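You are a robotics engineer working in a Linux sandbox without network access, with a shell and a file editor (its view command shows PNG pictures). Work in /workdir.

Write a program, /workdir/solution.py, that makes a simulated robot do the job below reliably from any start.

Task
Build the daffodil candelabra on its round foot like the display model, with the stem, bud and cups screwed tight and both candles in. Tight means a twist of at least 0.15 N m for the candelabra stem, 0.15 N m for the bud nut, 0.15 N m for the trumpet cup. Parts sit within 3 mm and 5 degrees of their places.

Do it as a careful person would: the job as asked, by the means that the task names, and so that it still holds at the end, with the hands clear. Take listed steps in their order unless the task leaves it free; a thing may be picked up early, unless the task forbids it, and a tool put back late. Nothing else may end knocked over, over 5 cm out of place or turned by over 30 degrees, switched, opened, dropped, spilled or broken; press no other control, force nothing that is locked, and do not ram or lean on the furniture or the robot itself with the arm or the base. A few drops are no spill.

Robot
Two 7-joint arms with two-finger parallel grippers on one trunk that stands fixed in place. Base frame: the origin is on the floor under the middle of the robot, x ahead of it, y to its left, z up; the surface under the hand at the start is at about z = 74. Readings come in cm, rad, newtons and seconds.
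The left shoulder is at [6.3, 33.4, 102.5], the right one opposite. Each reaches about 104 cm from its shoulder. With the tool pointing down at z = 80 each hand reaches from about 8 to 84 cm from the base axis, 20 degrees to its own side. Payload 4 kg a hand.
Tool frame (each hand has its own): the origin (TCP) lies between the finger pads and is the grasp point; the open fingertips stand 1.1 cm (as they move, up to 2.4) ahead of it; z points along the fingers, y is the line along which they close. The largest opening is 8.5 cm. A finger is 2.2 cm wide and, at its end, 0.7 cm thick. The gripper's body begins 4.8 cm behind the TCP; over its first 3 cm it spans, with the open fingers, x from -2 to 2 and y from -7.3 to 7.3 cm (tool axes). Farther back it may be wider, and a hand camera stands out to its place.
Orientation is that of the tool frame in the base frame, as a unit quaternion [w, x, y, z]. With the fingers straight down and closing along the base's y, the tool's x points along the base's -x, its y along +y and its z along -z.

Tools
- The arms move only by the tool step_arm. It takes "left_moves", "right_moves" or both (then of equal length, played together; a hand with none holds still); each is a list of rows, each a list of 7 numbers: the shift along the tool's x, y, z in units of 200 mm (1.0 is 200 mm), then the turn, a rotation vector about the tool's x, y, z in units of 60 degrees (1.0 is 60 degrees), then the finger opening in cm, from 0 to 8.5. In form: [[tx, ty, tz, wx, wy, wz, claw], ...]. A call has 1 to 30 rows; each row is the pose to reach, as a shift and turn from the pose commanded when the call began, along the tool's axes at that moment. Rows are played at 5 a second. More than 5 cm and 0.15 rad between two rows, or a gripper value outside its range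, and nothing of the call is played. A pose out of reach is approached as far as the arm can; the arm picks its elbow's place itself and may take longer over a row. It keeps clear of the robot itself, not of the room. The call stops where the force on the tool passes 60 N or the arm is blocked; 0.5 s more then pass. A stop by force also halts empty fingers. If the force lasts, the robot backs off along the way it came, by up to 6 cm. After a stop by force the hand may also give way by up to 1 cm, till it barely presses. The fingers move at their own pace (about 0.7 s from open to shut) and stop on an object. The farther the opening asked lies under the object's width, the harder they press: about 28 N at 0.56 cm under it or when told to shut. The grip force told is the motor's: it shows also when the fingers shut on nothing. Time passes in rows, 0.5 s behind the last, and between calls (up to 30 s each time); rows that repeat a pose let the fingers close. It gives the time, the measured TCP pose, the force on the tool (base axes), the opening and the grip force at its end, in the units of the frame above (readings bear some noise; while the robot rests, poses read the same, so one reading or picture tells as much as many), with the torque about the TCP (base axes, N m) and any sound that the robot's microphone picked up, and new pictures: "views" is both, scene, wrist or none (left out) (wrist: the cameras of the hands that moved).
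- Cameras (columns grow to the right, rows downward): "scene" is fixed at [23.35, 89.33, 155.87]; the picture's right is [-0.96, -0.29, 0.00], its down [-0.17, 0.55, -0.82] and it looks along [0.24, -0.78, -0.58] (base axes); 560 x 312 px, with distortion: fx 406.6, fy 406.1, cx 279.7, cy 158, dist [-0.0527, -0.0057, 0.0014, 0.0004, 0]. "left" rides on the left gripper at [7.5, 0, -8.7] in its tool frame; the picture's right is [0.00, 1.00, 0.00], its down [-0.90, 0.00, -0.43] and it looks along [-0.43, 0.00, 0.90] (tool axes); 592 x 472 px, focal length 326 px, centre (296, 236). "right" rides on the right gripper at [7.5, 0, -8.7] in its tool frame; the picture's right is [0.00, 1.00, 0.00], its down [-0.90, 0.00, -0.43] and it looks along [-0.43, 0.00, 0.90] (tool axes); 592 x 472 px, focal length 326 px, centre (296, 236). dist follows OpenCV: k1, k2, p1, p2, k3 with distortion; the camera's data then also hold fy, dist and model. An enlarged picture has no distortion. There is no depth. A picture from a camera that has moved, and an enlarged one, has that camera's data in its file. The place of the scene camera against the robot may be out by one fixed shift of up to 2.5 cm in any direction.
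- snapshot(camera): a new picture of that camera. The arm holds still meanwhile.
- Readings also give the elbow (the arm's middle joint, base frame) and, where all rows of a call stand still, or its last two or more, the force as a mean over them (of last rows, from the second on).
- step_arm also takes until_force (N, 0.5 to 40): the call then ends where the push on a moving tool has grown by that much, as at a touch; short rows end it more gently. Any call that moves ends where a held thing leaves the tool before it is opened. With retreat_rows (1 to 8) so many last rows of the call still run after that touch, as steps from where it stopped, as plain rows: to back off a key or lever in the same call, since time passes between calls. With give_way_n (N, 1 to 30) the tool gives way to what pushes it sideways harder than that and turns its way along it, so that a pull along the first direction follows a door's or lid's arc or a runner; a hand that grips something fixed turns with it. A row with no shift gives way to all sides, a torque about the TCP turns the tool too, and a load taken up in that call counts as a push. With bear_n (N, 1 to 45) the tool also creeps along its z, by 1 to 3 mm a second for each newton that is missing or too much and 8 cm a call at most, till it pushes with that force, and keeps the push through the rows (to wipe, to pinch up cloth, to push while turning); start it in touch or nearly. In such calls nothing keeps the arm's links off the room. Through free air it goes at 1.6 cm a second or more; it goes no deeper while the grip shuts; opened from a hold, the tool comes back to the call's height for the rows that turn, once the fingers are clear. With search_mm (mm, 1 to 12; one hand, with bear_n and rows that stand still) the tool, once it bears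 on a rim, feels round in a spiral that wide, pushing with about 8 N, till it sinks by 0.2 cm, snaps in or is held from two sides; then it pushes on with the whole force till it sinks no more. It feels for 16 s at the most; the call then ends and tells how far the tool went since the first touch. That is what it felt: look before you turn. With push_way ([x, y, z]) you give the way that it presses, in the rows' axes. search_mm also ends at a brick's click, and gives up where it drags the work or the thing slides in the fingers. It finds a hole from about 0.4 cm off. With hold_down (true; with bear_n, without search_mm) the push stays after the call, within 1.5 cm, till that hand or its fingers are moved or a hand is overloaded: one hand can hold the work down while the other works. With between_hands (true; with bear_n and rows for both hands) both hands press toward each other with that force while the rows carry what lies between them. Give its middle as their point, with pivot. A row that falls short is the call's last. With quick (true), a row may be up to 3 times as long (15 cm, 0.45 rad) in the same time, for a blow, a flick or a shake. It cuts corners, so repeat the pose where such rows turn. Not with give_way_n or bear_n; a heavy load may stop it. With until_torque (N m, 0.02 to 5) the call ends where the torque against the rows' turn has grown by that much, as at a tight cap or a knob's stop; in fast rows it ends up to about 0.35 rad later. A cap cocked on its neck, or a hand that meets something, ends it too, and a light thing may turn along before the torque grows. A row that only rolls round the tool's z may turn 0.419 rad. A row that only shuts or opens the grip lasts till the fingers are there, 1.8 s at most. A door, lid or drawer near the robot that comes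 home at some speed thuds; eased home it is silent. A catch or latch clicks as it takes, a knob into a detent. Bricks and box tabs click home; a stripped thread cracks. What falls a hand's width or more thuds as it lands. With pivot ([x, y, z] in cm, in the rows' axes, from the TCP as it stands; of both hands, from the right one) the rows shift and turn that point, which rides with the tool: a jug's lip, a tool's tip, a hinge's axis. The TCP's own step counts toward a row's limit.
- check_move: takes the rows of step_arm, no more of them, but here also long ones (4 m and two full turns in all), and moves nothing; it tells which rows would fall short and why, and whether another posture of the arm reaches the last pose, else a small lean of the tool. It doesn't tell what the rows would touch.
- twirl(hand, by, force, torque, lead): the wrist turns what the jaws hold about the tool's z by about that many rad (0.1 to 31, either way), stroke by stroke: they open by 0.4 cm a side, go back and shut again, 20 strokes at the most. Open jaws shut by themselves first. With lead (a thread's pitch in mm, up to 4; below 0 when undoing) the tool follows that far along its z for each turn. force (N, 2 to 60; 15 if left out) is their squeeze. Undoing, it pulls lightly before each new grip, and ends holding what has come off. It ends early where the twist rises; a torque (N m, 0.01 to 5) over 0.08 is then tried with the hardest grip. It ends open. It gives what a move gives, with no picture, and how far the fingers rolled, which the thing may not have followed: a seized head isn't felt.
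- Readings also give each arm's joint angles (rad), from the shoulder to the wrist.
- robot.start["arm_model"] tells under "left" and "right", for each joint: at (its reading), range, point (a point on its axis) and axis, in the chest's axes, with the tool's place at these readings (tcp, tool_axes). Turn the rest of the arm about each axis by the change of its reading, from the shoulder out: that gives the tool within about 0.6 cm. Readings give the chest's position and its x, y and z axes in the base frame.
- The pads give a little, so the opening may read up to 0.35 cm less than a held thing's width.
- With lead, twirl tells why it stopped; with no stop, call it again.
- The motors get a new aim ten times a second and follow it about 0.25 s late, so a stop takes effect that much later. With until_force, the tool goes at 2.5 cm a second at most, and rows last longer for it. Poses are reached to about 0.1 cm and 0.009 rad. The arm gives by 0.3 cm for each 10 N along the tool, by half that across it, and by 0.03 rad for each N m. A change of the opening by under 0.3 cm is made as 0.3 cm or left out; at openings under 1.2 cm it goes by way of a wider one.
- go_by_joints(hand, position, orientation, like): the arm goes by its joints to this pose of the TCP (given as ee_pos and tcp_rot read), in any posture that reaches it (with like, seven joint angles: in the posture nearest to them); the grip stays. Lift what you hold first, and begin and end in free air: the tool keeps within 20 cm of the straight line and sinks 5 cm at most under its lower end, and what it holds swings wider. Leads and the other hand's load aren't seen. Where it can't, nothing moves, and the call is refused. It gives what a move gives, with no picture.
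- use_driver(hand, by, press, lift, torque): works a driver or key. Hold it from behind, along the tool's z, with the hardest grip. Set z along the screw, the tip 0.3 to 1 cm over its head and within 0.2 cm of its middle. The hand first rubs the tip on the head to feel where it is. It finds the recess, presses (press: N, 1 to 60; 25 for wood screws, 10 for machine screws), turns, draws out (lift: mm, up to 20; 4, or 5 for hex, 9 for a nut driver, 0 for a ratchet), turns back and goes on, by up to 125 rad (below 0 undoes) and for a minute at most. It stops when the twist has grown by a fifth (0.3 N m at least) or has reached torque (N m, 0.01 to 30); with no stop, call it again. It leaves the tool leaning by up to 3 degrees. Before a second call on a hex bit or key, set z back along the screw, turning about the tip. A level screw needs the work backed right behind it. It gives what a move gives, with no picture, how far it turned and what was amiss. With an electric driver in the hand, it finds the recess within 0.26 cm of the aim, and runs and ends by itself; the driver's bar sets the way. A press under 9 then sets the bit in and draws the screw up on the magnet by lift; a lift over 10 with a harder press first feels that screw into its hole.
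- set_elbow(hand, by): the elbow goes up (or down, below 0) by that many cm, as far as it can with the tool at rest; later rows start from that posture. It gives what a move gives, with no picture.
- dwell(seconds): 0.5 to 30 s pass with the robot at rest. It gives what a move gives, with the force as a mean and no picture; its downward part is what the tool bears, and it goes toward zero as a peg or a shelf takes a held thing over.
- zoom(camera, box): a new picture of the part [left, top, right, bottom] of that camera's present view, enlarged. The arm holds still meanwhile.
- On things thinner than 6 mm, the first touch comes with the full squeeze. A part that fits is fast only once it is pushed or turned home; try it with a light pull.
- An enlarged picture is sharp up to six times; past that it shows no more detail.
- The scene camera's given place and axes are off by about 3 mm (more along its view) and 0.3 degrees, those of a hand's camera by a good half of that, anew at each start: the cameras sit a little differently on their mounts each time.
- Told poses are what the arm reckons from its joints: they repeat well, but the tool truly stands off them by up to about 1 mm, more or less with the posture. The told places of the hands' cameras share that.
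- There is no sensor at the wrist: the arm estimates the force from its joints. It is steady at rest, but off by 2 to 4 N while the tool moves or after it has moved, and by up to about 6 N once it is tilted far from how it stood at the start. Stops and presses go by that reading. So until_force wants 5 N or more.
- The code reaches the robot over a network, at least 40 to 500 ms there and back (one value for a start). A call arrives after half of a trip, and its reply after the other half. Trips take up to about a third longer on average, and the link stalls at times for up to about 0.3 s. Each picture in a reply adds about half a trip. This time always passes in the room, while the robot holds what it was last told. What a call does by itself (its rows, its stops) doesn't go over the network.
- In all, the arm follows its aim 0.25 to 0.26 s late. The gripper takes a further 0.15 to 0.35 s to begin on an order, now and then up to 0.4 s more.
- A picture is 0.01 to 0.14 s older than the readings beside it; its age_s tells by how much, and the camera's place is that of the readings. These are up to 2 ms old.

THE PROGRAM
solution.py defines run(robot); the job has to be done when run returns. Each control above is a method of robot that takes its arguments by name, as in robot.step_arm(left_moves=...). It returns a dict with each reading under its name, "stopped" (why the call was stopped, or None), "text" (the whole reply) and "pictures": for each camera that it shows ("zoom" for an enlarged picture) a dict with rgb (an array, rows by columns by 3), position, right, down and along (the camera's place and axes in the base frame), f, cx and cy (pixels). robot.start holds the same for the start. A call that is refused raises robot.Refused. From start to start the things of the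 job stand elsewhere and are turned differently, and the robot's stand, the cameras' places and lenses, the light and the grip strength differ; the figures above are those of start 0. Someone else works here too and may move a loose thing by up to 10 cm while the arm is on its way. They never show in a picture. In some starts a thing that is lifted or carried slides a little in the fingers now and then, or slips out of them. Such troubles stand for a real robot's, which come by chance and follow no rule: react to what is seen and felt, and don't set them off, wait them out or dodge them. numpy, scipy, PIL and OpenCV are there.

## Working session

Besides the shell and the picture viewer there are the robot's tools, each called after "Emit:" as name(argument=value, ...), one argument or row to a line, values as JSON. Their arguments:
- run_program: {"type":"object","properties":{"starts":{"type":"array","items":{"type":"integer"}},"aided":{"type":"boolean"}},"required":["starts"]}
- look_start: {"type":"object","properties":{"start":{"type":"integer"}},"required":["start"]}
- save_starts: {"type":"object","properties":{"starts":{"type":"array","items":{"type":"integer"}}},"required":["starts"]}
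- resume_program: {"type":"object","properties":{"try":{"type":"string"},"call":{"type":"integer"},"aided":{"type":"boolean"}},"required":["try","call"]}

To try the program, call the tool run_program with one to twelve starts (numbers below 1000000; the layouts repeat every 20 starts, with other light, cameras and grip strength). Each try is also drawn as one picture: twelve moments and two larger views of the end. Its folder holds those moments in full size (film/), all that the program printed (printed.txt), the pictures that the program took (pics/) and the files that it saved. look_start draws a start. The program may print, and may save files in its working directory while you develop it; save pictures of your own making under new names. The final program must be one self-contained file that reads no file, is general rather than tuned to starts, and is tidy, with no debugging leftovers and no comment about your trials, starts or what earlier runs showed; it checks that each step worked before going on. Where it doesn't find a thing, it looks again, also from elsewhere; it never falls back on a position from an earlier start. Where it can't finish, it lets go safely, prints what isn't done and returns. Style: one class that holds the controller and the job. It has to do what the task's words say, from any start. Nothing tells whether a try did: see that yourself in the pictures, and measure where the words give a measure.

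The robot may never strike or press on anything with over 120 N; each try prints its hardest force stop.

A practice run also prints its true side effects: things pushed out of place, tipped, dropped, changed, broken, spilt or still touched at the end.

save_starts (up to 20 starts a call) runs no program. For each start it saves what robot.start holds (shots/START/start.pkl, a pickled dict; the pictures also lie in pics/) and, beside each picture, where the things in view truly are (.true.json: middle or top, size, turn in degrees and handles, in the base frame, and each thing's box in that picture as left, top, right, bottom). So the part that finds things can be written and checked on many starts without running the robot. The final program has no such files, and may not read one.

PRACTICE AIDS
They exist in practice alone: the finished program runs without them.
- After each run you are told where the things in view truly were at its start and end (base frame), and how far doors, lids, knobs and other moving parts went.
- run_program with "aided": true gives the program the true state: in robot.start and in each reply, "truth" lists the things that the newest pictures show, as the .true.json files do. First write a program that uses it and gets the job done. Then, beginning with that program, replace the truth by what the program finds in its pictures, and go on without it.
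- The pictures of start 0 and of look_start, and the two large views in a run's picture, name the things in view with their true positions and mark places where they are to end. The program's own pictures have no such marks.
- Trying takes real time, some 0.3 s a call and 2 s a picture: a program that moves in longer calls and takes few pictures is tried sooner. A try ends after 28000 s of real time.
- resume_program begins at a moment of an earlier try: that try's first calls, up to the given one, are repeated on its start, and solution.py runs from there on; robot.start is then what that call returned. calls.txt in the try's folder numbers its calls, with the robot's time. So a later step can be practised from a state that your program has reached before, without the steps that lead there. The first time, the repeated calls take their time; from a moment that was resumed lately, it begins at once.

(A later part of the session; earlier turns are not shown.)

Emit:
run_program(
  starts=[3,1,2,7,9,11],
  aided=true,
)

```text
start 3: the program ran to its end; ended at 106 s after 78 calls; force stops 0; side effects: none; picture: runs/007_start3/film.png
truly, at the start (base frame, cm): candelabra foot middle [45.0, 2.3, 76.3], turned -6.0 degrees; leaf collar middle [32.1, 11.8, 76.1], turned -74.0 degrees; candelabra arm middle [46.8, 25.3, 78.6], turned -88.0 degrees; petal ring middle [35.2, -14.4, 77.0], turned -89.0 degrees; lilac candle middle [54.7, -17.8, 79.8], turned -85.0 degrees; petal ring middle [35.3, -23.9, 77.0], turned -89.0 degrees; lilac candle middle [55.3, -24.4, 79.8], turned -85.0 degrees; candelabra stem middle [37.1, 32.5, 80.8], turned -88.0 degrees; bud nut middle [54.9, -35.1, 75.2], turned 55.0 degrees; trumpet cup middle [54.4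, -9.8, 75.9], turned 166.0 degrees; trumpet cup middle [27.8, -28.4, 75.9], turned -60.0 degrees; parts board middle [39.8, -21.4, 75.5], turned -89.0 degrees; candle block middle [55.0, -21.1, 75.3], turned -85.0 degrees; finished display model middle [70.7, -5.5, 92.1], turned -110.0 degrees; parts board middle [42.3, 25.2, 76.4], turned -88.0 degrees; display riser middle [70.7, -5.5, 76.5], turned -110.0 degrees
truly, at the end (base frame, cm): candelabra foot middle [45.0, 2.3, 76.3], turned -6.0 degrees; leaf collar middle [45.0, 2.3, 78.5], turned 7.0 degrees; candelabra arm middle [46.8, 25.3, 78.6], turned -88.0 degrees; petal ring middle [35.2, -14.4, 77.0], turned -89.0 degrees; lilac candle middle [54.7, -17.8, 79.8], turned -85.0 degrees; petal ring middle [35.3, -23.9, 77.0], turned -89.0 degrees; lilac candle middle [55.3, -24.4, 79.8], turned -85.0 degrees; candelabra stem middle [45.0, 2.3, 83.6], turned -127.0 degrees; bud nut middle [54.9, -35.1, 75.2], turned 55.0 degrees; trumpet cup middle [54.4, -9.8, 75.9], turned 166.0 degrees; trumpet cup middle [27.8, -28.4, 75.9], turned -60.0 degrees; parts board middle [42.3, 25.2, 76.4], turned -88.0 degrees; finished display model middle [70.7, -5.5, 92.1], turned -110.0 degrees; parts board middle [39.8, -21.4, 75.5], turned -89.0 degrees; candle block middle [55.0, -21.1, 75.3], turned -85.0 degrees; display riser middle [70.7, -5.5, 76.5], turned -110.0 degrees
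FAILED Refused('row 1 steps farther than a row can; nothing moved')

start 1: the program ran to its end; ended at 515 s after 277 calls; force stops 0; side effects: none; picture: runs/007_start1/film.png
truly, at the start (base frame, cm): candelabra foot middle [47.8, 6.0, 76.3], turned 81.0 degrees; leaf collar middle [24.9, 36.4, 76.1], turned 49.0 degrees; candelabra arm middle [50.7, 29.4, 78.6], turned -108.0 degrees; petal ring middle [31.3, -10.9, 77.0], turned -89.0 degrees; lilac candle middle [53.1, -6.1, 79.8], turned -76.0 degrees; petal ring middle [31.4, -20.4, 77.0], turned -89.0 degrees; lilac candle middle [54.7, -12.5, 79.8], turned -76.0 degrees; candelabra stem middle [43.9, 39.5, 80.8], turned -108.0 degrees; bud nut middle [52.8, -25.9, 75.2], turned -64.0 degrees; trumpet cup middle [39.1, -23.5, 77.3], turned 163.0 degrees; trumpet cup middle [29.6, 1.0, 75.9], turned 34.0 degrees; candle block middle [53.9, -9.3, 75.3], turned -76.0 degrees; finished display model middle [71.5, -0.1, 92.1], turned -109.0 degrees; parts board middle [35.9, -17.8, 75.5], turned -89.0 degrees; parts board middle [46.4, 30.8, 76.4], turned -108.0 degrees; display riser middle [71.5, -0.1, 76.5], turned -109.0 degrees
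truly, at the end (base frame, cm): candelabra foot middle [45.5, 9.2, 76.3], turned 59.0 degrees; leaf collar middle [45.5, 9.2, 78.5], turned -59.0 degrees; candelabra arm middle [45.5, 9.2, 87.2], turned -177.0 degrees; petal ring middle [37.4, 8.8, 88.1], turned -60.0 degrees; lilac candle middle [53.1, -6.1, 79.8], turned -76.0 degrees; lilac candle middle [54.7, -12.5, 79.8], turned -76.0 degrees; candelabra stem middle [45.5, 9.2, 83.2], turned -178.0 degrees; bud nut middle [45.5, 9.2, 90.0], turned 117.0 degrees; trumpet cup middle [39.1, -23.5, 77.3], turned 163.0 degrees; trumpet cup middle [29.6, 1.0, 75.9], turned 34.0 degrees; parts board middle [46.5, 30.8, 76.4], turned -108.0 degrees; parts board middle [35.9, -17.8, 75.5], turned -89.0 degrees; candle block middle [53.9, -9.3, 75.3], turned -76.0 degrees; finished display model middle [71.5, -0.1, 92.1], turned -109.0 degrees
FAILED RuntimeError('not seated petals')

start 2: the program ran to its end; ended at 293 s after 191 calls; force stops 0; side effects: none; picture: runs/007_start2/film.png
truly, at the start (base frame, cm): candelabra foot middle [51.4, 13.4, 76.3], turned -180.0 degrees; leaf collar middle [63.1, 9.2, 76.1], turned 92.0 degrees; candelabra arm middle [46.7, 34.4, 78.6], turned -93.0 degrees; petal ring middle [44.4, -10.5, 77.0], turned -109.0 degrees; lilac candle middle [68.7, -3.1, 79.8], turned -96.0 degrees; petal ring middle [41.2, -19.5, 77.0], turned -109.0 degrees; lilac candle middle [68.0, -9.7, 79.8], turned -96.0 degrees; candelabra stem middle [37.6, 42.5, 80.8], turned -93.0 degrees; bud nut middle [40.1, -33.1, 75.3], turned 29.0 degrees; trumpet cup middle [36.2, 6.0, 75.9], turned 160.0 degrees; trumpet cup middle [51.0, -14.1, 77.3], turned -96.0 degrees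; parts board middle [46.3, -18.6, 75.5], turned -109.0 degrees; parts board middle [42.2, 34.7, 76.4], turned -93.0 degrees; finished display model middle [79.2, 20.5, 92.1], turned -93.0 degrees; candle block middle [68.3, -6.4, 75.3], turned -96.0 degrees; display riser middle [79.2, 20.5, 76.5], turned -93.0 degrees
truly, at the end (base frame, cm): candelabra foot middle [51.7, 13.5, 76.3], turned 178.0 degrees; leaf collar middle [51.7, 13.5, 78.5], turned 178.0 degrees; candelabra arm middle [51.6, 13.5, 87.1], turned -179.0 degrees; petal ring middle [44.4, -10.5, 77.0], turned -109.0 degrees; lilac candle middle [68.7, -3.1, 79.8], turned -96.0 degrees; petal ring middle [41.2, -19.5, 77.0], turned -109.0 degrees; lilac candle middle [68.0, -9.7, 79.8], turned -96.0 degrees; candelabra stem middle [51.7, 13.5, 83.2], turned -127.0 degrees; bud nut middle [51.7, 13.5, 90.5], turned 101.0 degrees; trumpet cup middle [36.2, 6.0, 75.9], turned 160.0 degrees; trumpet cup middle [51.0, -14.1, 77.3], turned -96.0 degrees; finished display model middle [79.2, 20.5, 92.1], turned -93.0 degrees; parts board middle [42.2, 34.7, 76.4], turned -93.0 degrees; candle block middle [68.3, -6.4, 75.3], turned -96.0 degrees; display riser middle [79.2, 20.5, 76.5], turned -93.0 degrees; parts board middle [46.3, -18.6, 75.5], turned -109.0 degrees
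FAILED Refused('row 1 steps farther than a row can; nothing moved')

start 7: the program ran to its end; ended at 339 s after 192 calls; force stops 0; side effects: none; picture: runs/007_start7/film.png
truly, at the start (base frame, cm): candelabra foot middle [45.0, -1.6, 76.3], turned -29.0 degrees; leaf collar middle [26.8, -11.6, 76.1], turned 19.0 degrees; candelabra arm middle [39.4, 20.5, 78.6], turned -105.0 degrees; petal ring middle [34.5, -22.0, 77.0], turned -90.0 degrees; lilac candle middle [60.4, -13.4, 79.8], turned -84.0 degrees; petal ring middle [34.5, -31.5, 77.0], turned -90.0 degrees; lilac candle middle [61.1, -19.9, 79.8], turned -84.0 degrees; candelabra stem middle [32.2, 30.1, 80.8], turned -105.0 degrees; bud nut middle [47.2, -31.2, 76.7], turned 151.0 degrees; trumpet cup middle [57.3, 3.1, 75.9], turned 11.0 degrees; trumpet cup middle [27.5, -20.2, 75.9], turned -4.0 degrees; finished display model middle [72.7, -4.4, 92.1], turned -90.0 degrees; parts board middle [35.1, 21.6, 76.4], turned -105.0 degrees; parts board middle [39.0, -29.0, 75.5], turned -90.0 degrees; display riser middle [72.7, -4.4, 76.5], turned -90.0 degrees; candle block middle [60.7, -16.6, 75.3], turned -84.0 degrees
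truly, at the end (base frame, cm): candelabra foot middle [46.3, 0.2, 76.3], turned -54.0 degrees; leaf collar middle [46.4, 0.1, 78.5], turned -28.0 degrees; candelabra arm middle [46.4, 0.2, 87.1], turned 2.0 degrees; petal ring middle [34.5, -22.0, 77.0], turned -90.0 degrees; lilac candle middle [60.4, -13.4, 79.8], turned -84.0 degrees; petal ring middle [34.5, -31.5, 77.0], turned -90.0 degrees; lilac candle middle [61.1, -19.9, 79.8], turned -84.0 degrees; candelabra stem middle [46.3, 0.2, 83.2], turned 176.0 degrees; bud nut middle [46.3, 0.2, 90.5], turned -85.0 degrees; trumpet cup middle [57.3, 3.1, 75.9], turned 11.0 degrees; trumpet cup middle [27.5, -20.2, 75.9], turned -4.0 degrees; finished display model middle [72.7, -4.4, 92.1], turned -90.0 degrees; candle block middle [60.7, -16.6, 75.3], turned -84.0 degrees; parts board middle [35.1, 21.6, 76.4], turned -105.0 degrees; display riser middle [72.7, -4.4, 76.5], turned -90.0 degrees; parts board middle [39.0, -29.0, 75.5], turned -90.0 degrees
FAILED Refused('row 1 steps farther than a row can; nothing moved')

start 9: the program ran to its end; ended at 145 s after 91 calls; force stops 0; side effects: none; picture: runs/007_start9/film.png
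truly, at the start (base frame, cm): candelabra foot middle [33.3, -1.8, 76.3], turned 102.0 degrees; leaf collar middle [48.4, -2.5, 76.1], turned 36.0 degrees; candelabra arm middle [44.2, 26.1, 78.6], turned -70.0 degrees; petal ring middle [31.8, -17.7, 77.0], turned -86.0 degrees; lilac candle middle [51.5, -19.3, 79.8], turned -71.0 degrees; petal ring middle [32.4, -27.2, 77.0], turned -86.0 degrees; lilac candle middle [53.6, -25.6, 79.8], turned -71.0 degrees; candelabra stem middle [32.7, 29.9, 80.8], turned -70.0 degrees; bud nut middle [58.1, -10.4, 75.2], turned 166.0 degrees; trumpet cup middle [40.7, -17.1, 77.3], turned -86.0 degrees; trumpet cup middle [60.3, -20.0, 75.9], turned 91.0 degrees; finished display model middle [69.6, 10.7, 92.1], turned -67.0 degrees; display riser middle [69.6, 10.7, 76.5], turned -67.0 degrees; parts board middle [40.0, 24.6, 76.4], turned -70.0 degrees; candle block middle [52.5, -22.5, 75.3], turned -71.0 degrees; parts board middle [36.7, -24.4, 75.5], turned -86.0 degrees
truly, at the end (base frame, cm): candelabra foot middle [33.3, -1.8, 76.3], turned 102.0 degrees; leaf collar middle [33.4, -1.8, 78.5], turned 0.0 degrees; candelabra arm middle [44.2, 26.1, 78.6], turned -70.0 degrees; petal ring middle [31.8, -17.7, 77.0], turned -86.0 degrees; lilac candle middle [51.5, -19.3, 79.8], turned -71.0 degrees; petal ring middle [32.4, -27.2, 77.0], turned -86.0 degrees; lilac candle middle [53.6, -25.6, 79.8], turned -71.0 degrees; candelabra stem middle [33.3, -1.8, 83.6], turned -118.0 degrees; bud nut middle [58.1, -10.4, 75.2], turned 166.0 degrees; trumpet cup middle [40.7, -17.1, 77.3], turned -86.0 degrees; trumpet cup middle [60.3, -20.0, 75.9], turned 91.0 degrees; parts board middle [36.7, -24.4, 75.5], turned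 -86.0 degrees; parts board middle [40.0, 24.6, 76.4], turned -70.0 degrees; candle block middle [52.5, -22.5, 75.3], turned -71.0 degrees; finished display model middle [69.6, 10.7, 92.1], turned -67.0 degrees; display riser middle [69.6, 10.7, 76.5], turned -67.0 degrees
FAILED Refused('row 1 steps farther than a row can; nothing moved')

start 11: the program ran to its end; ended at 400 s after 234 calls; force stops 0; side effects: none; picture: runs/007_start11/film.png
truly, at the start (base frame, cm): candelabra foot middle [34.7, 6.8, 76.3], turned -78.0 degrees; leaf collar middle [67.8, 6.3, 76.1], turned -69.0 degrees; candelabra arm middle [64.1, 22.9, 78.6], turned -76.0 degrees; petal ring middle [45.5, -19.6, 77.0], turned -88.0 degrees; lilac candle middle [70.3, -14.5, 79.8], turned -111.0 degrees; petal ring middle [45.8, -29.0, 77.0], turned -88.0 degrees; lilac candle middle [68.0, -20.7, 79.8], turned -111.0 degrees; candelabra stem middle [53.1, 27.9, 80.8], turned -76.0 degrees; bud nut middle [35.6, -17.2, 75.2], turned -107.0 degrees; trumpet cup middle [60.1, -8.8, 75.9], turned 94.0 degrees; trumpet cup middle [60.2, -1.1, 75.9], turned -20.0 degrees; parts board middle [50.2, -26.4, 75.5], turned -88.0 degrees; parts board middle [59.8, 21.8, 76.4], turned -76.0 degrees; candle block middle [69.1, -17.6, 75.3], turned -111.0 degrees; finished display model middle [82.8, -0.9, 92.1], turned -91.0 degrees
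truly, at the end (base frame, cm): candelabra foot middle [34.6, 7.0, 76.3], turned -78.0 degrees; leaf collar middle [34.7, 7.0, 78.5], turned 1.0 degrees; candelabra arm middle [34.6, 7.0, 87.1], turned 1.0 degrees; petal ring middle [45.5, -19.6, 77.0], turned -88.0 degrees; lilac candle middle [70.3, -14.5, 79.8], turned -111.0 degrees; petal ring middle [45.8, -29.0, 77.0], turned -88.0 degrees; lilac candle middle [68.0, -20.7, 79.8], turned -111.0 degrees; candelabra stem middle [34.6, 7.0, 83.2], turned -125.0 degrees; bud nut middle [34.6, 7.0, 90.2], turned -80.0 degrees; trumpet cup middle [60.1, -8.8, 75.9], turned 94.0 degrees; trumpet cup middle [60.2, -1.1, 75.9], turned -20.0 degrees; parts board middle [50.2, -26.4, 75.5], turned -88.0 degrees; parts board middle [59.8, 21.8, 76.4], turned -76.0 degrees
FAILED RuntimeError('not seated bud')
```

```bash
cd /workdir; cut -c1-210 runs/007_start1/log.txt | head -150
```

```text
[3.1] survey r p [46.95, -38.01, 113.0] F [-0.2, 1.1, 2.1] Tz -0.15 w 8.53 g 0.0 q3 -0.372 q7 1.611 
[6.9] survey l p [47.04, 11.97, 112.95] F [0.9, -1.0, 2.2] Tz 0.14 w 8.53 g 0.0 q3 -0.728 q7 0.862 
[11.5] survey l p [47.08, 41.91, 113.02] F [1.4, -0.4, -0.2] Tz -0.02 w 8.53 g 0.1 q3 -0.665 q7 1.607 
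[14.5] survey r p [46.95, -7.96, 112.88] F [0.4, -0.1, 2.5] Tz -0.02 w 8.53 g 0.1 q3 -0.489 q7 0.866 
[26.6] located foot ([47.8, 6.0, 76.3], 81.0, 0)
[37.1] located collar ([24.9, 36.4, 76.1], 49.0, 0)
[37.1] pick collar left -131.0 24.0
[44.5] at grip l p [25.13, 36.61, 76.71] F [0.9, -0.2, 1.2] Tz 0.05 w 4.03 g 0.1 q3 -0.061 q7 -0.18 
[45.9] gripped l p [25.13, 36.63, 76.73] F [0.8, 0.0, 1.4] Tz 0.07 w 3.0 g 33.7 q3 -0.061 q7 -0.18 
[47.7] lifted l p [25.07, 36.62, 80.22] F [1.1, -1.1, 0.2] Tz 0.05 w 3.0 g 33.8 q3 -0.045 q7 -0.208 
[53.3] located foot ([47.8, 6.0, 76.3], 81.0, 0)
[55.5] in hand off [-0.06 -0.03  0.01] tilt 1 yaw 0.0
[57.3] hover l p [48.19, 5.97, 81.55] F [-0.5, -0.2, 1.5] Tz -0.1 w 3.0 g 33.5 q3 -0.223 q7 -0.508 
[60.5] settled l p [48.11, 5.92, 81.67] F [1.2, -0.1, 0.3] Tz 0.05 w 3.0 g 33.4 q3 -0.222 q7 -0.51 
[60.5]   err [-0.01 -0.06  0.04]
[66.7] in l p [48.14, 5.96, 79.11] F [-0.6, 0.7, 5.3] Tz -0.1 w 3.0 g 33.8 q3 -0.216 q7 -0.501 
[66.7]   height over seat 0.18
[68.5] released {'name': 'leaf collar', 'centre': [47.8, 5.9, 78.5], 'size': [11.3, 3.0, 4.2], 'yaw': 0.0, 'tilt': 0, 'foot_top_z': [76.4, 80.6]}
[73.8] located collar ([47.8, 5.9, 78.5], 0.0, 0)
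[79.5] located stem ([43.9, 39.5, 80.8], -108.0, 0)
[79.5] pick stem left -168.0 0.0
[85.5] at grip l p [43.93, 39.56, 84.59] F [0.4, -1.9, 0.6] Tz 0.14 w 4.2 g 0.1 q3 -0.026 q7 -0.042 
[87.1] gripped l p [43.93, 39.5, 84.6] F [0.1, -1.3, 0.5] Tz 0.13 w 2.25 g 33.7 q3 -0.026 q7 -0.044 
[88.9] lifted l p [43.94, 39.5, 88.17] F [0.4, -0.1, -1.4] Tz 0.15 w 2.25 g 33.9 q3 -0.026 q7 -0.042 
[96.2] located foot ([47.8, 5.9, 76.3], 81.0, 0)
[98.7] in hand off [-0.02 -0.1   0.06] tilt 0 yaw -159.0
[100.6] hover l p [47.77, 5.95, 88.0] F [-0.1, 0.5, -1.0] Tz 0.12 w 2.25 g 33.5 q3 -0.326 q7 -0.07 
[103.6] settled l p [47.8, 5.87, 88.03] F [0.0, 0.2, -0.9] Tz 0.06 w 2.25 g 33.7 q3 -0.321 q7 -0.08 
[103.6]   err [-0.02 -0.01 -0.07]
[106.5] in l p [47.86, 5.97, 87.35] F [0.0, 3.3, 2.0] Tz 0.1 w 2.25 g 34.1 q3 -0.321 q7 -0.077 
[106.5]   height over seat 0.4
[108.8] released {'name': 'candelabra stem', 'centre': [47.8, 5.9, 83.6], 'size': [2.5, 2.5, 10.8], 'yaw': -159.0, 'tilt': 0, 'foot_top_z': [78.2, 89.0]}
[108.8] hold plan left {'left': (3.1, (150, 130, 62)), 'right': (2.9, (150, 50, 62))}
[117.8] twirl start l p [47.83, 5.95, 87.39] F [0.4, 0.1, -0.4] Tz 0.03 w 3.23 g 0.0 q3 0.864 q7 -0.876 
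[121.6] prehold r p [36.65, -15.27, 103.9] F [-1.1, 0.9, -0.8] Tz 0.13 w 0.0 g 27.1 q3 -1.236 q7 -2.166 
[122.6] hold near r p [36.64, -15.27, 103.89] F [-1.0, 1.0, -0.9] Tz 0.12 w 0.0 g 27.7 q3 -1.237 q7 -2.164 
[122.6]  err [ -7.36 -25.69  26.94]
[125.0] holding r p [36.59, -15.33, 99.8] F [-2.1, 1.0, 1.3] Tz 0.25 w 0.0 g 28.2 q3 -1.18 q7 -2.255 
[125.0]  err [ -7.41 -25.75  22.85]
[125.0]     [('a foot', [47.8, 5.9, 76.3], 81.0), ('collar', [47.8, 5.9, 78.5], 0.0), ('a stem', [47.8, 5.9, 83.6], -159.0)] [47.8, 5.9, 83.6] -159.0
[128.7] stroke 0.73 0.73 l p [47.79, 6.03, 87.34] F [-0.1, 0.1, 2.1] Tz 0.12 w 2.25 g 33.6 q3 0.309 q7 -0.48 in row 3 (left hand): the torque grew by the amount asked; the
[128.7]     [('a foot', [47.9, 6.0, 76.3], 80.0), ('collar', [47.8, 5.9, 78.5], -1.0), ('a stem', [47.9, 5.9, 83.6], 159.0)] [47.9, 5.9, 83.6] 159.0
[136.2] stroke 2.62 3.35 l p [47.83, 6.09, 87.33] F [1.2, 1.8, 1.9] Tz 0.13 w 2.25 g 33.7 q3 -1.166 q7 0.51 
[144.6] stroke 2.62 5.97 l p [47.82, 6.12, 87.26] F [-1.2, 0.6, 1.0] Tz 0.09 w 2.25 g 33.9 q3 -1.164 q7 0.515 
[153.2] stroke 2.11 8.08 l p [47.66, 6.05, 87.25] F [0.0, -0.2, 0.3] Tz 0.18 w 2.25 g 33.8 q3 -0.792 q7 0.218 in row 7 (left hand): the torque grew by the amount asked; the
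[153.2]     [('a foot', [47.7, 5.9, 76.3], 78.0), ('collar', [47.6, 5.9, 78.5], -2.0), ('a stem', [47.7, 5.9, 83.4], 99.0)] [47.7, 5.9, 83.4] 99.0
[163.3] stroke 2.62 10.70 l p [47.69, 6.09, 87.26] F [-1.1, 0.5, 0.8] Tz 0.23 w 2.25 g 34.1 q3 -1.178 q7 0.483 
[163.3]     [('a foot', [47.6, 6.1, 76.4], 76.0), ('collar', [47.6, 6.0, 78.5], -5.0), ('a stem', [47.7, 6.1, 83.4], -51.0)] [47.7, 6.1, 83.4] -51.0
[171.9] stroke 2.62 13.32 l p [47.66, 6.08, 87.18] F [-1.5, 1.4, 0.1] Tz 0.06 w 2.25 g 34.0 q3 -1.18 q7 0.487 
[180.9] stroke 2.62 15.94 l p [47.76, 6.19, 87.11] F [-2.2, 1.9, 0.1] Tz 0.11 w 2.25 g 34.0 q3 -1.176 q7 0.49 
[189.4] stroke 1.37 17.31 l p [47.58, 6.14, 87.06] F [0.4, 1.3, 0.9] Tz -0.01 w 2.25 g 34.1 q3 -0.229 q7 -0.204 in row 5 (left hand): the torque grew by the amount asked; the
[189.4]     [('a foot', [47.7, 6.0, 76.3], 74.0), ('collar', [47.7, 5.9, 78.5], -6.0), ('a stem', [47.7, 6.0, 83.2], -69.0)] [47.7, 6.0, 83.2] -69.0
[200.4] slow l p [47.58, 6.11, 87.06] F [1.1, -3.4, 0.3] Tz -0.06 w 2.25 g 33.5 q3 0.648 q7 -0.539 
[200.4]     [('a foot', [47.6, 6.0, 76.4], 74.0), ('collar', [47.6, 6.0, 78.5], -7.0), ('a stem', [47.6, 6.0, 83.2], -97.0)] [47.6, 6.0, 83.2] -97.0
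[206.8] twirl l p [47.58, 6.14, 87.03] F [1.7, 0.2, 0.9] Tz 0.11 w 3.44 g 0.1 q3 0.298 q7 0.049 
[206.8] s rolled: 0.803
strokes: 1
[206.8]     [('a foot', [47.6, 6.0, 76.3], 74.0), ('collar', [47.6, 6.0, 78.5], -7.0), ('a stem', [47.6, 6.0, 83.2], -143.0)] [47.6, 6.0, 83.2] -143.0
[206.8] holder r p [36.63, -15.32, 98.33] F [-1.8, 1.5, -0.4] Tz 0.09 w 0.0 g 27.4 q3 -1.154 q7 -2.288 
[228.3] located stem ([45.5, 9.2, 83.2], 179.0, 0)
[235.3] located arm ([50.7, 29.4, 78.6], -108.0, 0)
[235.3] pick arm left -108.0 0.0
[241.0] at grip l p [50.79, 29.42, 80.24] F [0.5, -0.3, 0.9] Tz 0.25 w 4.33 g 0.1 q3 0.66 q7 -0.778 
[243.2] gripped l p [50.74, 29.42, 80.21] F [0.3, -0.5, 0.9] Tz 0.29 w 2.48 g 33.8 q3 0.656 q7 -0.771 
[245.0] lifted l p [50.74, 29.4, 83.73] F [0.3, -0.2, -2.0] Tz 0.09 w 2.48 g 33.6 q3 0.7 q7 -0.82 
[250.2] located stem ([45.5, 9.2, 83.2], 179.0, 0)
[252.0] in hand off [ 0.14 -0.11 -0.02] tilt 0 yaw -180.0
[253.9] hover l p [45.43, 9.26, 91.34] F [1.0, 0.5, -1.9] Tz 0.14 w 2.48 g 34.1 q3 0.438 q7 -0.311 
[256.9] settled l p [45.43, 9.34, 91.34] F [0.6, 0.8, -2.2] Tz 0.2 w 2.48 g 34.0 q3 0.44 q7 -0.312 
[256.9]   err [0.03 0.06 0.01]
[262.8] in l p [45.43, 9.32, 88.72] F [1.1, 0.0, -1.2] Tz 0.09 w 2.48 g 34.0 q3 0.422 q7 -0.297 
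[262.8]   height over seat -0.06
[264.3] released {'name': 'candelabra arm', 'centre': [45.5, 9.2, 87.1], 'size': [18.2, 2.5, 5.1], 'yaw': -180.0, 'tilt': 0, 'foot_top_z': [84.5, 89.6]}
[270.0] located arm ([45.5, 9.2, 87.1], -180.0, 0)
[279.4] located bud ([52.8, -25.9, 75.2], -64.0, 106)
[279.4] pick bud right -88.0 16.0
[289.1] at grip r p [52.84, -25.92, 77.28] F [-0.1, 0.7, 2.0] Tz 0.04 w 4.41 g 0.0 q3 -0.82 q7 1.126 
[291.2] gripped r p [52.86, -25.93, 77.26] F [0.3, 0.8, 2.2] Tz 0.02 w 2.6 g 33.6 q3 -0.82 q7 1.127 
[293.0] lifted r p [52.88, -25.93, 80.75] F [-0.7, 0.3, -0.1] Tz -0.16 w 2.6 g 33.7 q3 -0.867 q7 1.143 
[299.2] located stem ([45.5, 9.2, 83.2], 179.0, 0)
[306.4] in hand off [-0.01  0.01 -0.16] tilt 5 yaw -108.0
[308.2] hover r p [45.0, 7.34, 90.36] F [0.6, -1.8, 2.4] Tz 0.18 w 2.6 g 33.7 q3 -1.45 q7 -1.03 
[311.3] settled r p [45.13, 7.22, 90.45] F [0.6, -1.7, 1.9] Tz -0.04 w 2.6 g 33.4 q3 -1.45 q7 -1.033 
[311.3]   err [ 0.07 -0.04  0.04]
[314.0] in r p [45.07, 7.32, 90.12] F [1.3, -1.8, 4.1] Tz 0.23 w 2.6 g 33.7 q3 -1.447 q7 -1.023 in row 7 (right hand): the force on the tool changed by as muc
[314.0]   height over seat 0.77
[331.4] search r p [44.99, 7.03, 90.19] F [5.7, 1.9, 10.9] Tz 0.16 w 2.6 g 33.4 q3 -1.447 q7 -1.011 
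[331.4] : [[1.0, 0.0, 0.0], [0.0, 1.0, -0.0001], [0.0, 0.0001, 1.0]]
stops so far: 1
[331.4]   height over seat 0.83
[333.6] released {'name': 'bud nut', 'centre': [45.5, 9.2, 90.5], 'size': [2.6, 2.6, 4.2], 'yaw': -107.0, 'tilt': 0, 'foot_top_z': [88.4, 92.6]}
[333.6] hold plan right {'left': (4.3, (100, -110, 38)), 'right': (2.4, (150, 60, 62))}
[353.4] twirl start r p [45.45, 9.19, 91.66] F [-0.2, 0.0, 2.0] Tz 0.02 w 4.16 g 0.3 q3 -1.082 q7 0.885 
[360.0] prehold l p [52.72, 14.56, 80.96] F [1.0, -0.8, 0.5] Tz 0.06 w 0.0 g 24.6 q3 0.045 q7 2.56 
[362.3] hold near l p [50.79, 11.08, 77.47] F [1.1, 0.3, 1.3] Tz 0.04 w 0.0 g 24.8 q3 0.017 q7 2.604 
[362.3]  err [0.04 0.07 0.52]
[364.7] holding l p [50.74, 11.06, 77.12] F [-1.8, 3.6, 21.0] Tz 0.01 w 0.0 g 24.8 q3 0.009 q7 2.606 
[364.7]  err [-0.01  0.05  0.17]
[364.7]     [('a foot', [45.5, 9.2, 76.3], 59.0), ('collar', [45.5, 9.2, 78.5], -59.0), ('ra arm', [45.6, 9.2, 87.1], -177.0), ('a stem', [45.5, 9.2, 83.2], -178.0)] [45.5, 9.2, 90.5] -107.0
[369.8] stroke 2.62 2.62 r p [45.52, 9.15, 91.57] F [3.0, 0.4, 0.7] Tz 0.04 w 2.6 g 33.6 q3 0.981 q7 -0.749 
[369.8]     [('a foot', [45.5, 9.2, 76.3], 59.0), ('collar', [45.5, 9.2, 78.5], -59.0), ('ra arm', [45.6, 9.2, 87.1], -177.0), ('a stem', [45.5, 9.2, 83.2], -178.0)] [45.5, 9.2, 90.5] 102.0
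[378.2] stroke 2.62 5.25 r p [45.55, 9.18, 91.51] F [1.7, 0.8, 1.9] Tz 0.03 w 2.6 g 33.4 q3 0.976 q7 -0.75 
[386.4] stroke 2.61 7.86 r p [45.56, 9.15, 91.44] F [1.6, 2.0, 2.0] Tz 0.15 w 2.6 g 33.9 q3 0.972 q7 -0.735 
[394.6] stroke 2.62 10.48 r p [45.56, 9.14, 91.35] F [1.6, 0.6, 0.3] Tz 0.1 w 2.6 g 34.2 q3 0.969 q7 -0.745 
[403.1] stroke 2.62 13.10 r p [45.54, 9.14, 91.35] F [2.0, 1.6, 1.9] Tz 0.08 w 2.56 g 33.5 q3 0.972 q7 -0.742 
[403.1]     [('a foot', [45.5, 9.2, 76.3], 59.0), ('collar', [45.5, 9.2, 78.5], -59.0), ('ra arm', [45.6, 9.2, 87.1], -177.0), ('a stem', [45.5, 9.2, 83.2], -178.0)] [45.5, 9.2, 90.3] -138.0
[411.7] stroke 2.62 15.72 r p [45.48, 9.18, 91.29] F [1.0, 0.9, 2.4] Tz 0.06 w 2.6 g 33.6 q3 0.969 q7 -0.742 
[420.6] stroke 2.62 18.35 r p [45.55, 9.15, 91.27] F [1.7, 0.7, -0.4] Tz 0.12 w 2.6 g 33.6 q3 0.974 q7 -0.742 
[429.0] stroke 2.62 20.96 r p [45.54, 9.15, 91.22] F [2.4, -0.5, 3.2] Tz 0.06 w 2.56 g 33.9 q3 0.969 q7 -0.726 
[439.2] stroke 2.62 23.59 r p [45.53, 9.15, 91.13] F [2.5, 1.5, 0.6] Tz 0.09 w 2.6 g 33.8 q3 0.972 q7 -0.731 
[447.6] stroke 2.62 26.21 r p [45.58, 9.14, 91.11] F [2.6, 2.1, 0.8] Tz -0.08 w 2.6 g 33.9 q3 0.967 q7 -0.73 
[459.4] slow r p [45.48, 9.18, 91.14] F [0.1, -0.6, 1.9] Tz 0.02 w 2.56 g 33.4 q3 -0.967 q7 0.461 
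[459.4]     [('a foot', [45.5, 9.2, 76.3], 59.0), ('collar', [45.5, 9.2, 78.5], -59.0), ('ra arm', [45.6, 9.2, 87.1], -177.0), ('a stem', [45.5, 9.2, 83.2], -178.0)] [45.5, 9.2, 90.0] 163.0
[465.9] twirl r p [45.46, 9.18, 91.13] F [0.3, 0.7, 0.1] Tz 0.1 w 3.8 g 0.0 q3 -0.625 q7 -0.178 
[465.9] 
stops so far: 1
fingers rolled: 0.803
strokes: 1
[465.9]     [('a foot', [45.5, 9.2, 76.3], 59.0), ('collar', [45.5, 9.2, 78.5], -59.0), ('ra arm', [45.6, 9.2, 87.1], -177.0), ('a stem', [45.5, 9.2, 83.2], -178.0)] [45.5, 9.2, 90.0] 117.0
[465.9] holder l p [50.82, 11.03, 77.08] F [-1.1, 3.4, 21.9] Tz -0.01 w 0.0 g 24.6 q3 0.009 q7 2.608 
[479.9] located bud ([45.5, 9.2, 90.0], 117.0, 0)
[485.4] located petals ([31.3, -10.9, 77.0], -89.0, 0)
[485.4] pick petals right -149.0 0.0
[491.3] at grip r p [31.32, -10.88, 78.33] F [0.0, 0.2, 0.9] Tz 0.03 w 7.25 g 0.0 q3 -0.374 q7 -0.691 
[493.2] gripped r p [31.32, -10.89, 78.32] F [0.4, 0.1, 0.9] Tz 0.09 w 5.35 g 33.6 q3 -0.372 q7 -0.695 
[495.0] lifted r p [31.35, -10.92, 81.76] F [-0.3, 0.4, 0.3] Tz 0.01 w 5.35 g 34.1 q3 -0.483 q7 -0.648 
[500.0] located arm ([45.6, 9.2, 87.1], -177.0, 0)
[501.8] in hand off [ 0.01 -0.07 -0.  ] tilt 1 yaw -60.0
[503.7] hover r p [37.61, 8.79, 91.64] F [-1.5, 0.2, 1.1] Tz 0.12 w 5.35 g 34.0 q3 -0.66 q7 -0.234 
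[503.7] settled r p [37.61, 8.79, 91.64] F [-1.5, 0.2, 1.1] Tz 0.12 w 5.35 g 34.0 q3 -0.66 q7 -0.234 
[503.7]   err [-0.01 -0.01  0.02]
[507.7] in r p [37.59, 8.88, 90.0] F [-0.9, -1.0, 0.4] Tz 0.15 w 5.35 g 34.0 q3 -0.649 q7 -0.244 
[507.7]   height over seat -0.07
[509.1] released {'name': 'petal ring', 'centre': [37.4, 8.8, 88.1], 'size': [6.2, 5.5, 0.8], 'yaw': -60.0, 'tilt': 5, 'foot_top_z': [87.4, 88.9]}
[514.3] located petals ([37.4, 8.8, 88.1], -60.0, 5)
[514.3] Traceback (most recent call last):
  File "solution.py", line 796, in run
    try: b.job(); print('done')
         ~~~~~^^
  File "solution.py", line 781, in job
    for k,x in enumerate((8,-8)): self.fit(self.get('petals',k),arm,(x,0,2.1),1.3,0)
                                  ~~~~~~~~^^^^^^^^^^^^^^^^^^^^^^^^^^^^^^^^^^^^^^^^^^
  File "solution.py", line 703, in fit
    if abs(part.frame[2,3]-seat[2,3])>.3: raise RuntimeError('not seated '+part.kind)
                                          ^^^^^^^^^^^^^^^^^^^^^^^^^^^^^^^^^^^^^^^^^^^
RuntimeError: not seated petals
```

```bash
cd /workdir; for s in 3 9 2 7 11; do echo == $s; grep -E 'hold|err \[ *-?[0-9]+\.[0-9]+ +-?[0-9]+\.[0-9]+ +[0-9]{2}|STOP|LOST|MOVED|pick|in hand|twirl|search|height' runs/007_start$s/log.txt | cut -c1-170; done; tail -12 runs/007_start11/log.txt | cut -c1-250; cat runs/007_start3/calls.txt | tail -8 | cut -c1-400
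```

```text
== 3
[30.3] pick collar left 91.0 0.0
[48.3] in hand off [ 0.02  0.06 -0.05] tilt 0 yaw 7.0
[58.1]   height over seat 0.16
[69.9] pick stem left -178.0 0.0
[87.8] in hand off [0.06 0.07 0.1 ] tilt 0 yaw -126.0
[94.0]   height over seat 0.33
[95.2] hold plan left {'left': (3.3, (80, 130, 56)), 'right': (4.0, (150, -140, 62))}
[103.7] twirl start l p [45.01, 2.28, 87.32] F [0.5, -1.1, -0.2] Tz 0.02 w 3.24 g 0.0 q3 0.414 q7 -0.271 
    s=self.travel(other,shifted(tool,4*outward+4*UP)); self.st(other,'prehold')
== 9
[36.5] pick collar left -144.0 0.0
[59.4] MOVED collar [48.4        -2.5        75.60263158] {'name': 'leaf collar', 'centre': [58.3, -1.1, 76.1], 'size': [11.3, 3.0, 4.2], 'yaw': 44.0, 'tilt': 0, 'foot_to
[64.0] pick collar left -136.0 0.0
[83.0] in hand off [ 0.02  0.01 -0.03] tilt 0 yaw 0.0
[92.8]   height over seat 0.2
[106.5] pick stem left 170.0 0.0
[124.6] in hand off [0.01 0.04 0.04] tilt 0 yaw -118.0
[131.4]   height over seat 0.43
[133.1] hold plan left {'left': (2.5, (150, 120, 62)), 'right': (3.2, (150, 50, 62))}
[142.1] twirl start l p [33.31, -1.7, 87.25] F [-2.4, 1.5, -3.7] Tz -0.02 w 3.16 g 0.1 q3 1.264 q7 -0.583 
    s=self.travel(other,shifted(tool,4*outward+4*UP)); self.st(other,'prehold')
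== 2
[27.2] pick collar left 92.0 0.0
[44.8] in hand off [-0.07  0.07 -0.06] tilt 0 yaw -180.0
[54.2]   height over seat 0.19
[64.0] pick stem left -168.0 0.0
[80.8] in hand off [-0.01 -0.25 -0.11] tilt 3 yaw -118.0
[86.7]   height over seat 0.41
[87.8] hold plan left {'left': (2.2, (150, -70, 62)), 'right': (2.4, (150, -110, 62))}
[94.8] twirl start l p [51.43, 13.47, 87.32] F [1.0, -1.4, -0.4] Tz -0.13 w 3.25 g 0.1 q3 0.939 q7 -0.827 
[100.7] prehold r p [54.67, 4.21, 80.93] F [0.5, 2.6, 4.0] Tz 0.28 w 0.0 g 33.6 q3 -0.953 q7 1.861 
[102.1] hold near r p [53.43, 7.79, 77.51] F [-1.3, 2.6, 3.2] Tz 0.05 w 0.0 g 33.9 q3 -0.949 q7 1.88 
[104.3] holding r p [53.5, 7.74, 77.12] F [-3.8, -1.2, 22.2] Tz 0.26 w 0.0 g 32.0 q3 -0.955 q7 1.894 
[180.7] twirl l p [51.4, 13.48, 86.92] F [1.4, -0.3, 0.2] Tz -0.03 w 3.36 g 0.1 q3 0.853 q7 -0.654 t at the wrist rose to the torque asked for
[180.7] holder r p [53.58, 7.87, 77.11] F [-1.7, 0.8, 21.7] Tz 0.31 w 0.0 g 32.0 q3 -0.955 q7 1.895 t at the wrist rose to the torque asked for
[198.1] pick arm left -93.0 0.0
[212.5] in hand off [ 0.07 -0.03  0.02] tilt 0 yaw 180.0
[221.4]   height over seat -0.07
[233.3] pick bud right 127.0 49.0
[254.8] in hand off [ 0.08 -0.03 -0.05] tilt 4 yaw 101.0
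[260.3]   height over seat 0.9
[277.5] search r p [51.18, 12.07, 91.71] F [-1.1, -2.8, 8.3] Tz 0.19 w 2.61 g 41.6 q3 -0.754 q7 0.436 
[277.5]   height over seat 0.62
[279.1] hold plan right {'left': (2.2, (150, -70, 62)), 'right': (2.4, (150, -110, 62))}
[289.9] twirl start r p [51.66, 13.62, 91.5] F [-0.8, 2.0, 1.3] Tz 0.18 w 4.23 g 0.1 q3 -0.709 q7 1.147 
    s=self.travel(other,shifted(tool,4*outward+4*UP)); self.st(other,'prehold')
== 7
[31.2] pick collar left -161.0 0.0
[48.5] in hand off [-0.06 -0.1  -0.06] tilt 0 yaw 0.0
[58.5]   height over seat 0.19
[76.0] pick stem left 180.0 12.0
[96.3] in hand off [-0.05  0.06 -0.01] tilt 1 yaw -149.0
[103.3]   height over seat 0.43
[104.6] hold plan left {'left': (3.1, (150, -70, 62)), 'right': (2.6, (150, 70, 62))}
[115.5] twirl start l p [45.1, -1.56, 87.32] F [0.7, 0.4, 0.8] Tz 0.04 w 3.93 g 0.0 q3 0.424 q7 -1.133 
[121.4] prehold r p [48.51, -11.01, 80.88] F [-1.4, -1.7, 0.5] Tz -0.11 w 0.0 g 26.6 q3 -1.011 q7 1.918 
[122.9] hold near r p [46.95, -7.07, 77.61] F [0.4, -1.3, 1.3] Tz 0.11 w 0.0 g 26.8 q3 -0.993 q7 1.923 
[125.1] holding r p [46.99, -7.15, 77.15] F [-0.4, -3.2, 20.7] Tz 0.22 w 0.0 g 23.1 q3 -0.993 q7 1.932 
[218.0] twirl l p [45.15, -0.03, 87.15] F [0.1, -0.6, -0.1] Tz 0.0 w 3.41 g 0.1 q3 0.419 q7 -0.061 
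[218.0] holder r p [47.39, -7.65, 76.08] F [0.2, -10.2, 22.2] Tz -0.14 w 0.0 g 26.0 q3 -0.983 q7 1.943 
[237.5] pick arm left 75.0 0.0
[253.0] in hand off [-0.02  0.07 -0.01] tilt 1 yaw 1.0
[262.7]   height over seat -0.08
[279.2] pick bud right 150.0 50.0
[299.0] in hand off [ 0.04 -0.03 -0.  ] tilt 1 yaw -84.0
[305.6]   height over seat 0.64
[322.8] search r p [46.48, -1.26, 91.74] F [-0.4, -1.2, 8.5] Tz 0.05 w 2.65 g 32.7 q3 -1.183 q7 0.848 
[322.8]   height over seat 0.58
[324.6] hold plan right {'left': (2.9, (150, 130, 56)), 'right': (2.9, (150, -130, 62))}
[335.3] twirl start r p [46.22, 0.19, 91.58] F [1.4, -1.4, -1.3] Tz 0.25 w 4.16 g 0.1 q3 -0.962 q7 0.894 
    s=self.travel(other,shifted(tool,4*outward+4*UP)); self.st(other,'prehold')
== 11
[29.1] pick collar left 111.0 0.0
[47.5] in hand off [-0.02  0.03  0.01] tilt 0 yaw 0.0
[57.0]   height over seat 0.17
[69.7] pick stem left 179.0 0.0
[86.3] in hand off [ 0.   -0.04 -0.01] tilt 0 yaw -118.0
[92.8]   height over seat 0.39
[94.6] hold plan left {'left': (2.9, (150, -60, 62)), 'right': (2.6, (150, -110, 62))}
[101.2] twirl start l p [34.73, 6.85, 87.31] F [-2.1, -0.9, 2.0] Tz -0.04 w 3.25 g 0.1 q3 0.986 q7 -0.761 
[107.5] prehold r p [39.7, -1.77, 81.0] F [1.6, 0.0, 1.9] Tz 0.15 w 0.0 g 21.8 q3 -0.885 q7 2.086 
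[109.0] hold near r p [37.53, 1.67, 77.49] F [2.2, 0.2, 1.7] Tz 0.21 w 0.0 g 21.8 q3 -0.881 q7 2.105 
[111.2] holding r p [37.57, 1.62, 77.14] F [0.8, -4.4, 21.9] Tz 0.36 w 0.0 g 26.3 q3 -0.883 q7 2.119 
[193.0] twirl l p [34.63, 6.8, 86.92] F [-1.9, 1.3, -0.1] Tz -0.11 w 3.39 g 0.0 q3 0.798 q7 -0.38 t at the wrist rose to the torque asked for
[193.0] holder r p [37.6, 1.64, 77.14] F [1.4, -3.6, 21.6] Tz 0.41 w 0.0 g 25.4 q3 -0.883 q7 2.119 t at the wrist rose to the torque asked for
[212.3] pick arm left 104.0 0.0
[227.3] in hand off [ 0.01  0.05 -0.04] tilt 0 yaw 0.0
[236.8]   height over seat -0.05
[252.3] pick bud left -84.0 16.0
[278.2] in hand off [-0.04  0.09  0.03] tilt 5 yaw 82.0
[284.4]   height over seat 0.76
[301.6] search l p [35.29, 8.77, 89.94] F [-8.2, -5.7, 8.1] Tz 0.4 w 2.59 g 36.1 q3 0.162 q7 0.019 
[301.6]   height over seat 0.59
[303.2] hold plan left {'left': (2.9, (150, -60, 62)), 'right': (2.6, (150, -110, 62))}
[315.2] twirl start l p [34.76, 6.84, 91.54] F [-1.3, 0.2, -0.6] Tz -0.01 w 4.17 g 0.1 q3 0.248 q7 -1.285 
[321.6] prehold r p [39.74, -1.75, 80.92] F [1.2, -1.6, -1.2] Tz -0.05 w 0.0 g 22.0 q3 -0.874 q7 2.096 
[323.0] hold near r p [37.64, 1.64, 77.57] F [1.7, -0.3, 1.0] Tz 0.11 w 0.0 g 21.9 q3 -0.876 q7 2.122 
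[325.2] holding r p [37.66, 1.59, 77.1] F [2.6, -2.8, 21.2] Tz 0.56 w 0.0 g 26.4 q3 -0.876 q7 2.131 
[387.7] twirl l p [34.61, 6.95, 91.25] F [0.5, 0.2, 1.3] Tz 0.0 w 3.85 g 0.1 q3 0.106 q7 -0.077 
[387.7] holder r p [37.59, 1.68, 77.12] F [2.9, -2.1, 22.9] Tz 0.57 w 0.0 g 25.8 q3 -0.876 q7 2.133 
[400.1] Traceback (most recent call last):
  File "solution.py", line 796, in run
    try: b.job(); print('done')
         ~~~~~^^
  File "solution.py", line 780, in job
    self.fit(bud,stem,(0,0,10.0),.8,.38)
    ~~~~~~~~^^^^^^^^^^^^^^^^^^^^^^^^^^^^
  File "solution.py", line 703, in fit
    if abs(part.frame[2,3]-seat[2,3])>.3: raise RuntimeError('not seated '+part.kind)
                                          ^^^^^^^^^^^^^^^^^^^^^^^^^^^^^^^^^^^^^^^^^^^
RuntimeError: not seated bud

70 95.2 s step_arm
71 95.3 s zoom
72 100.3 s step_arm
73 101.3 s step_arm
74 102.1 s step_arm
75 102.9 s step_arm
76 103.7 s step_arm
77 106.2 s step_arm
```

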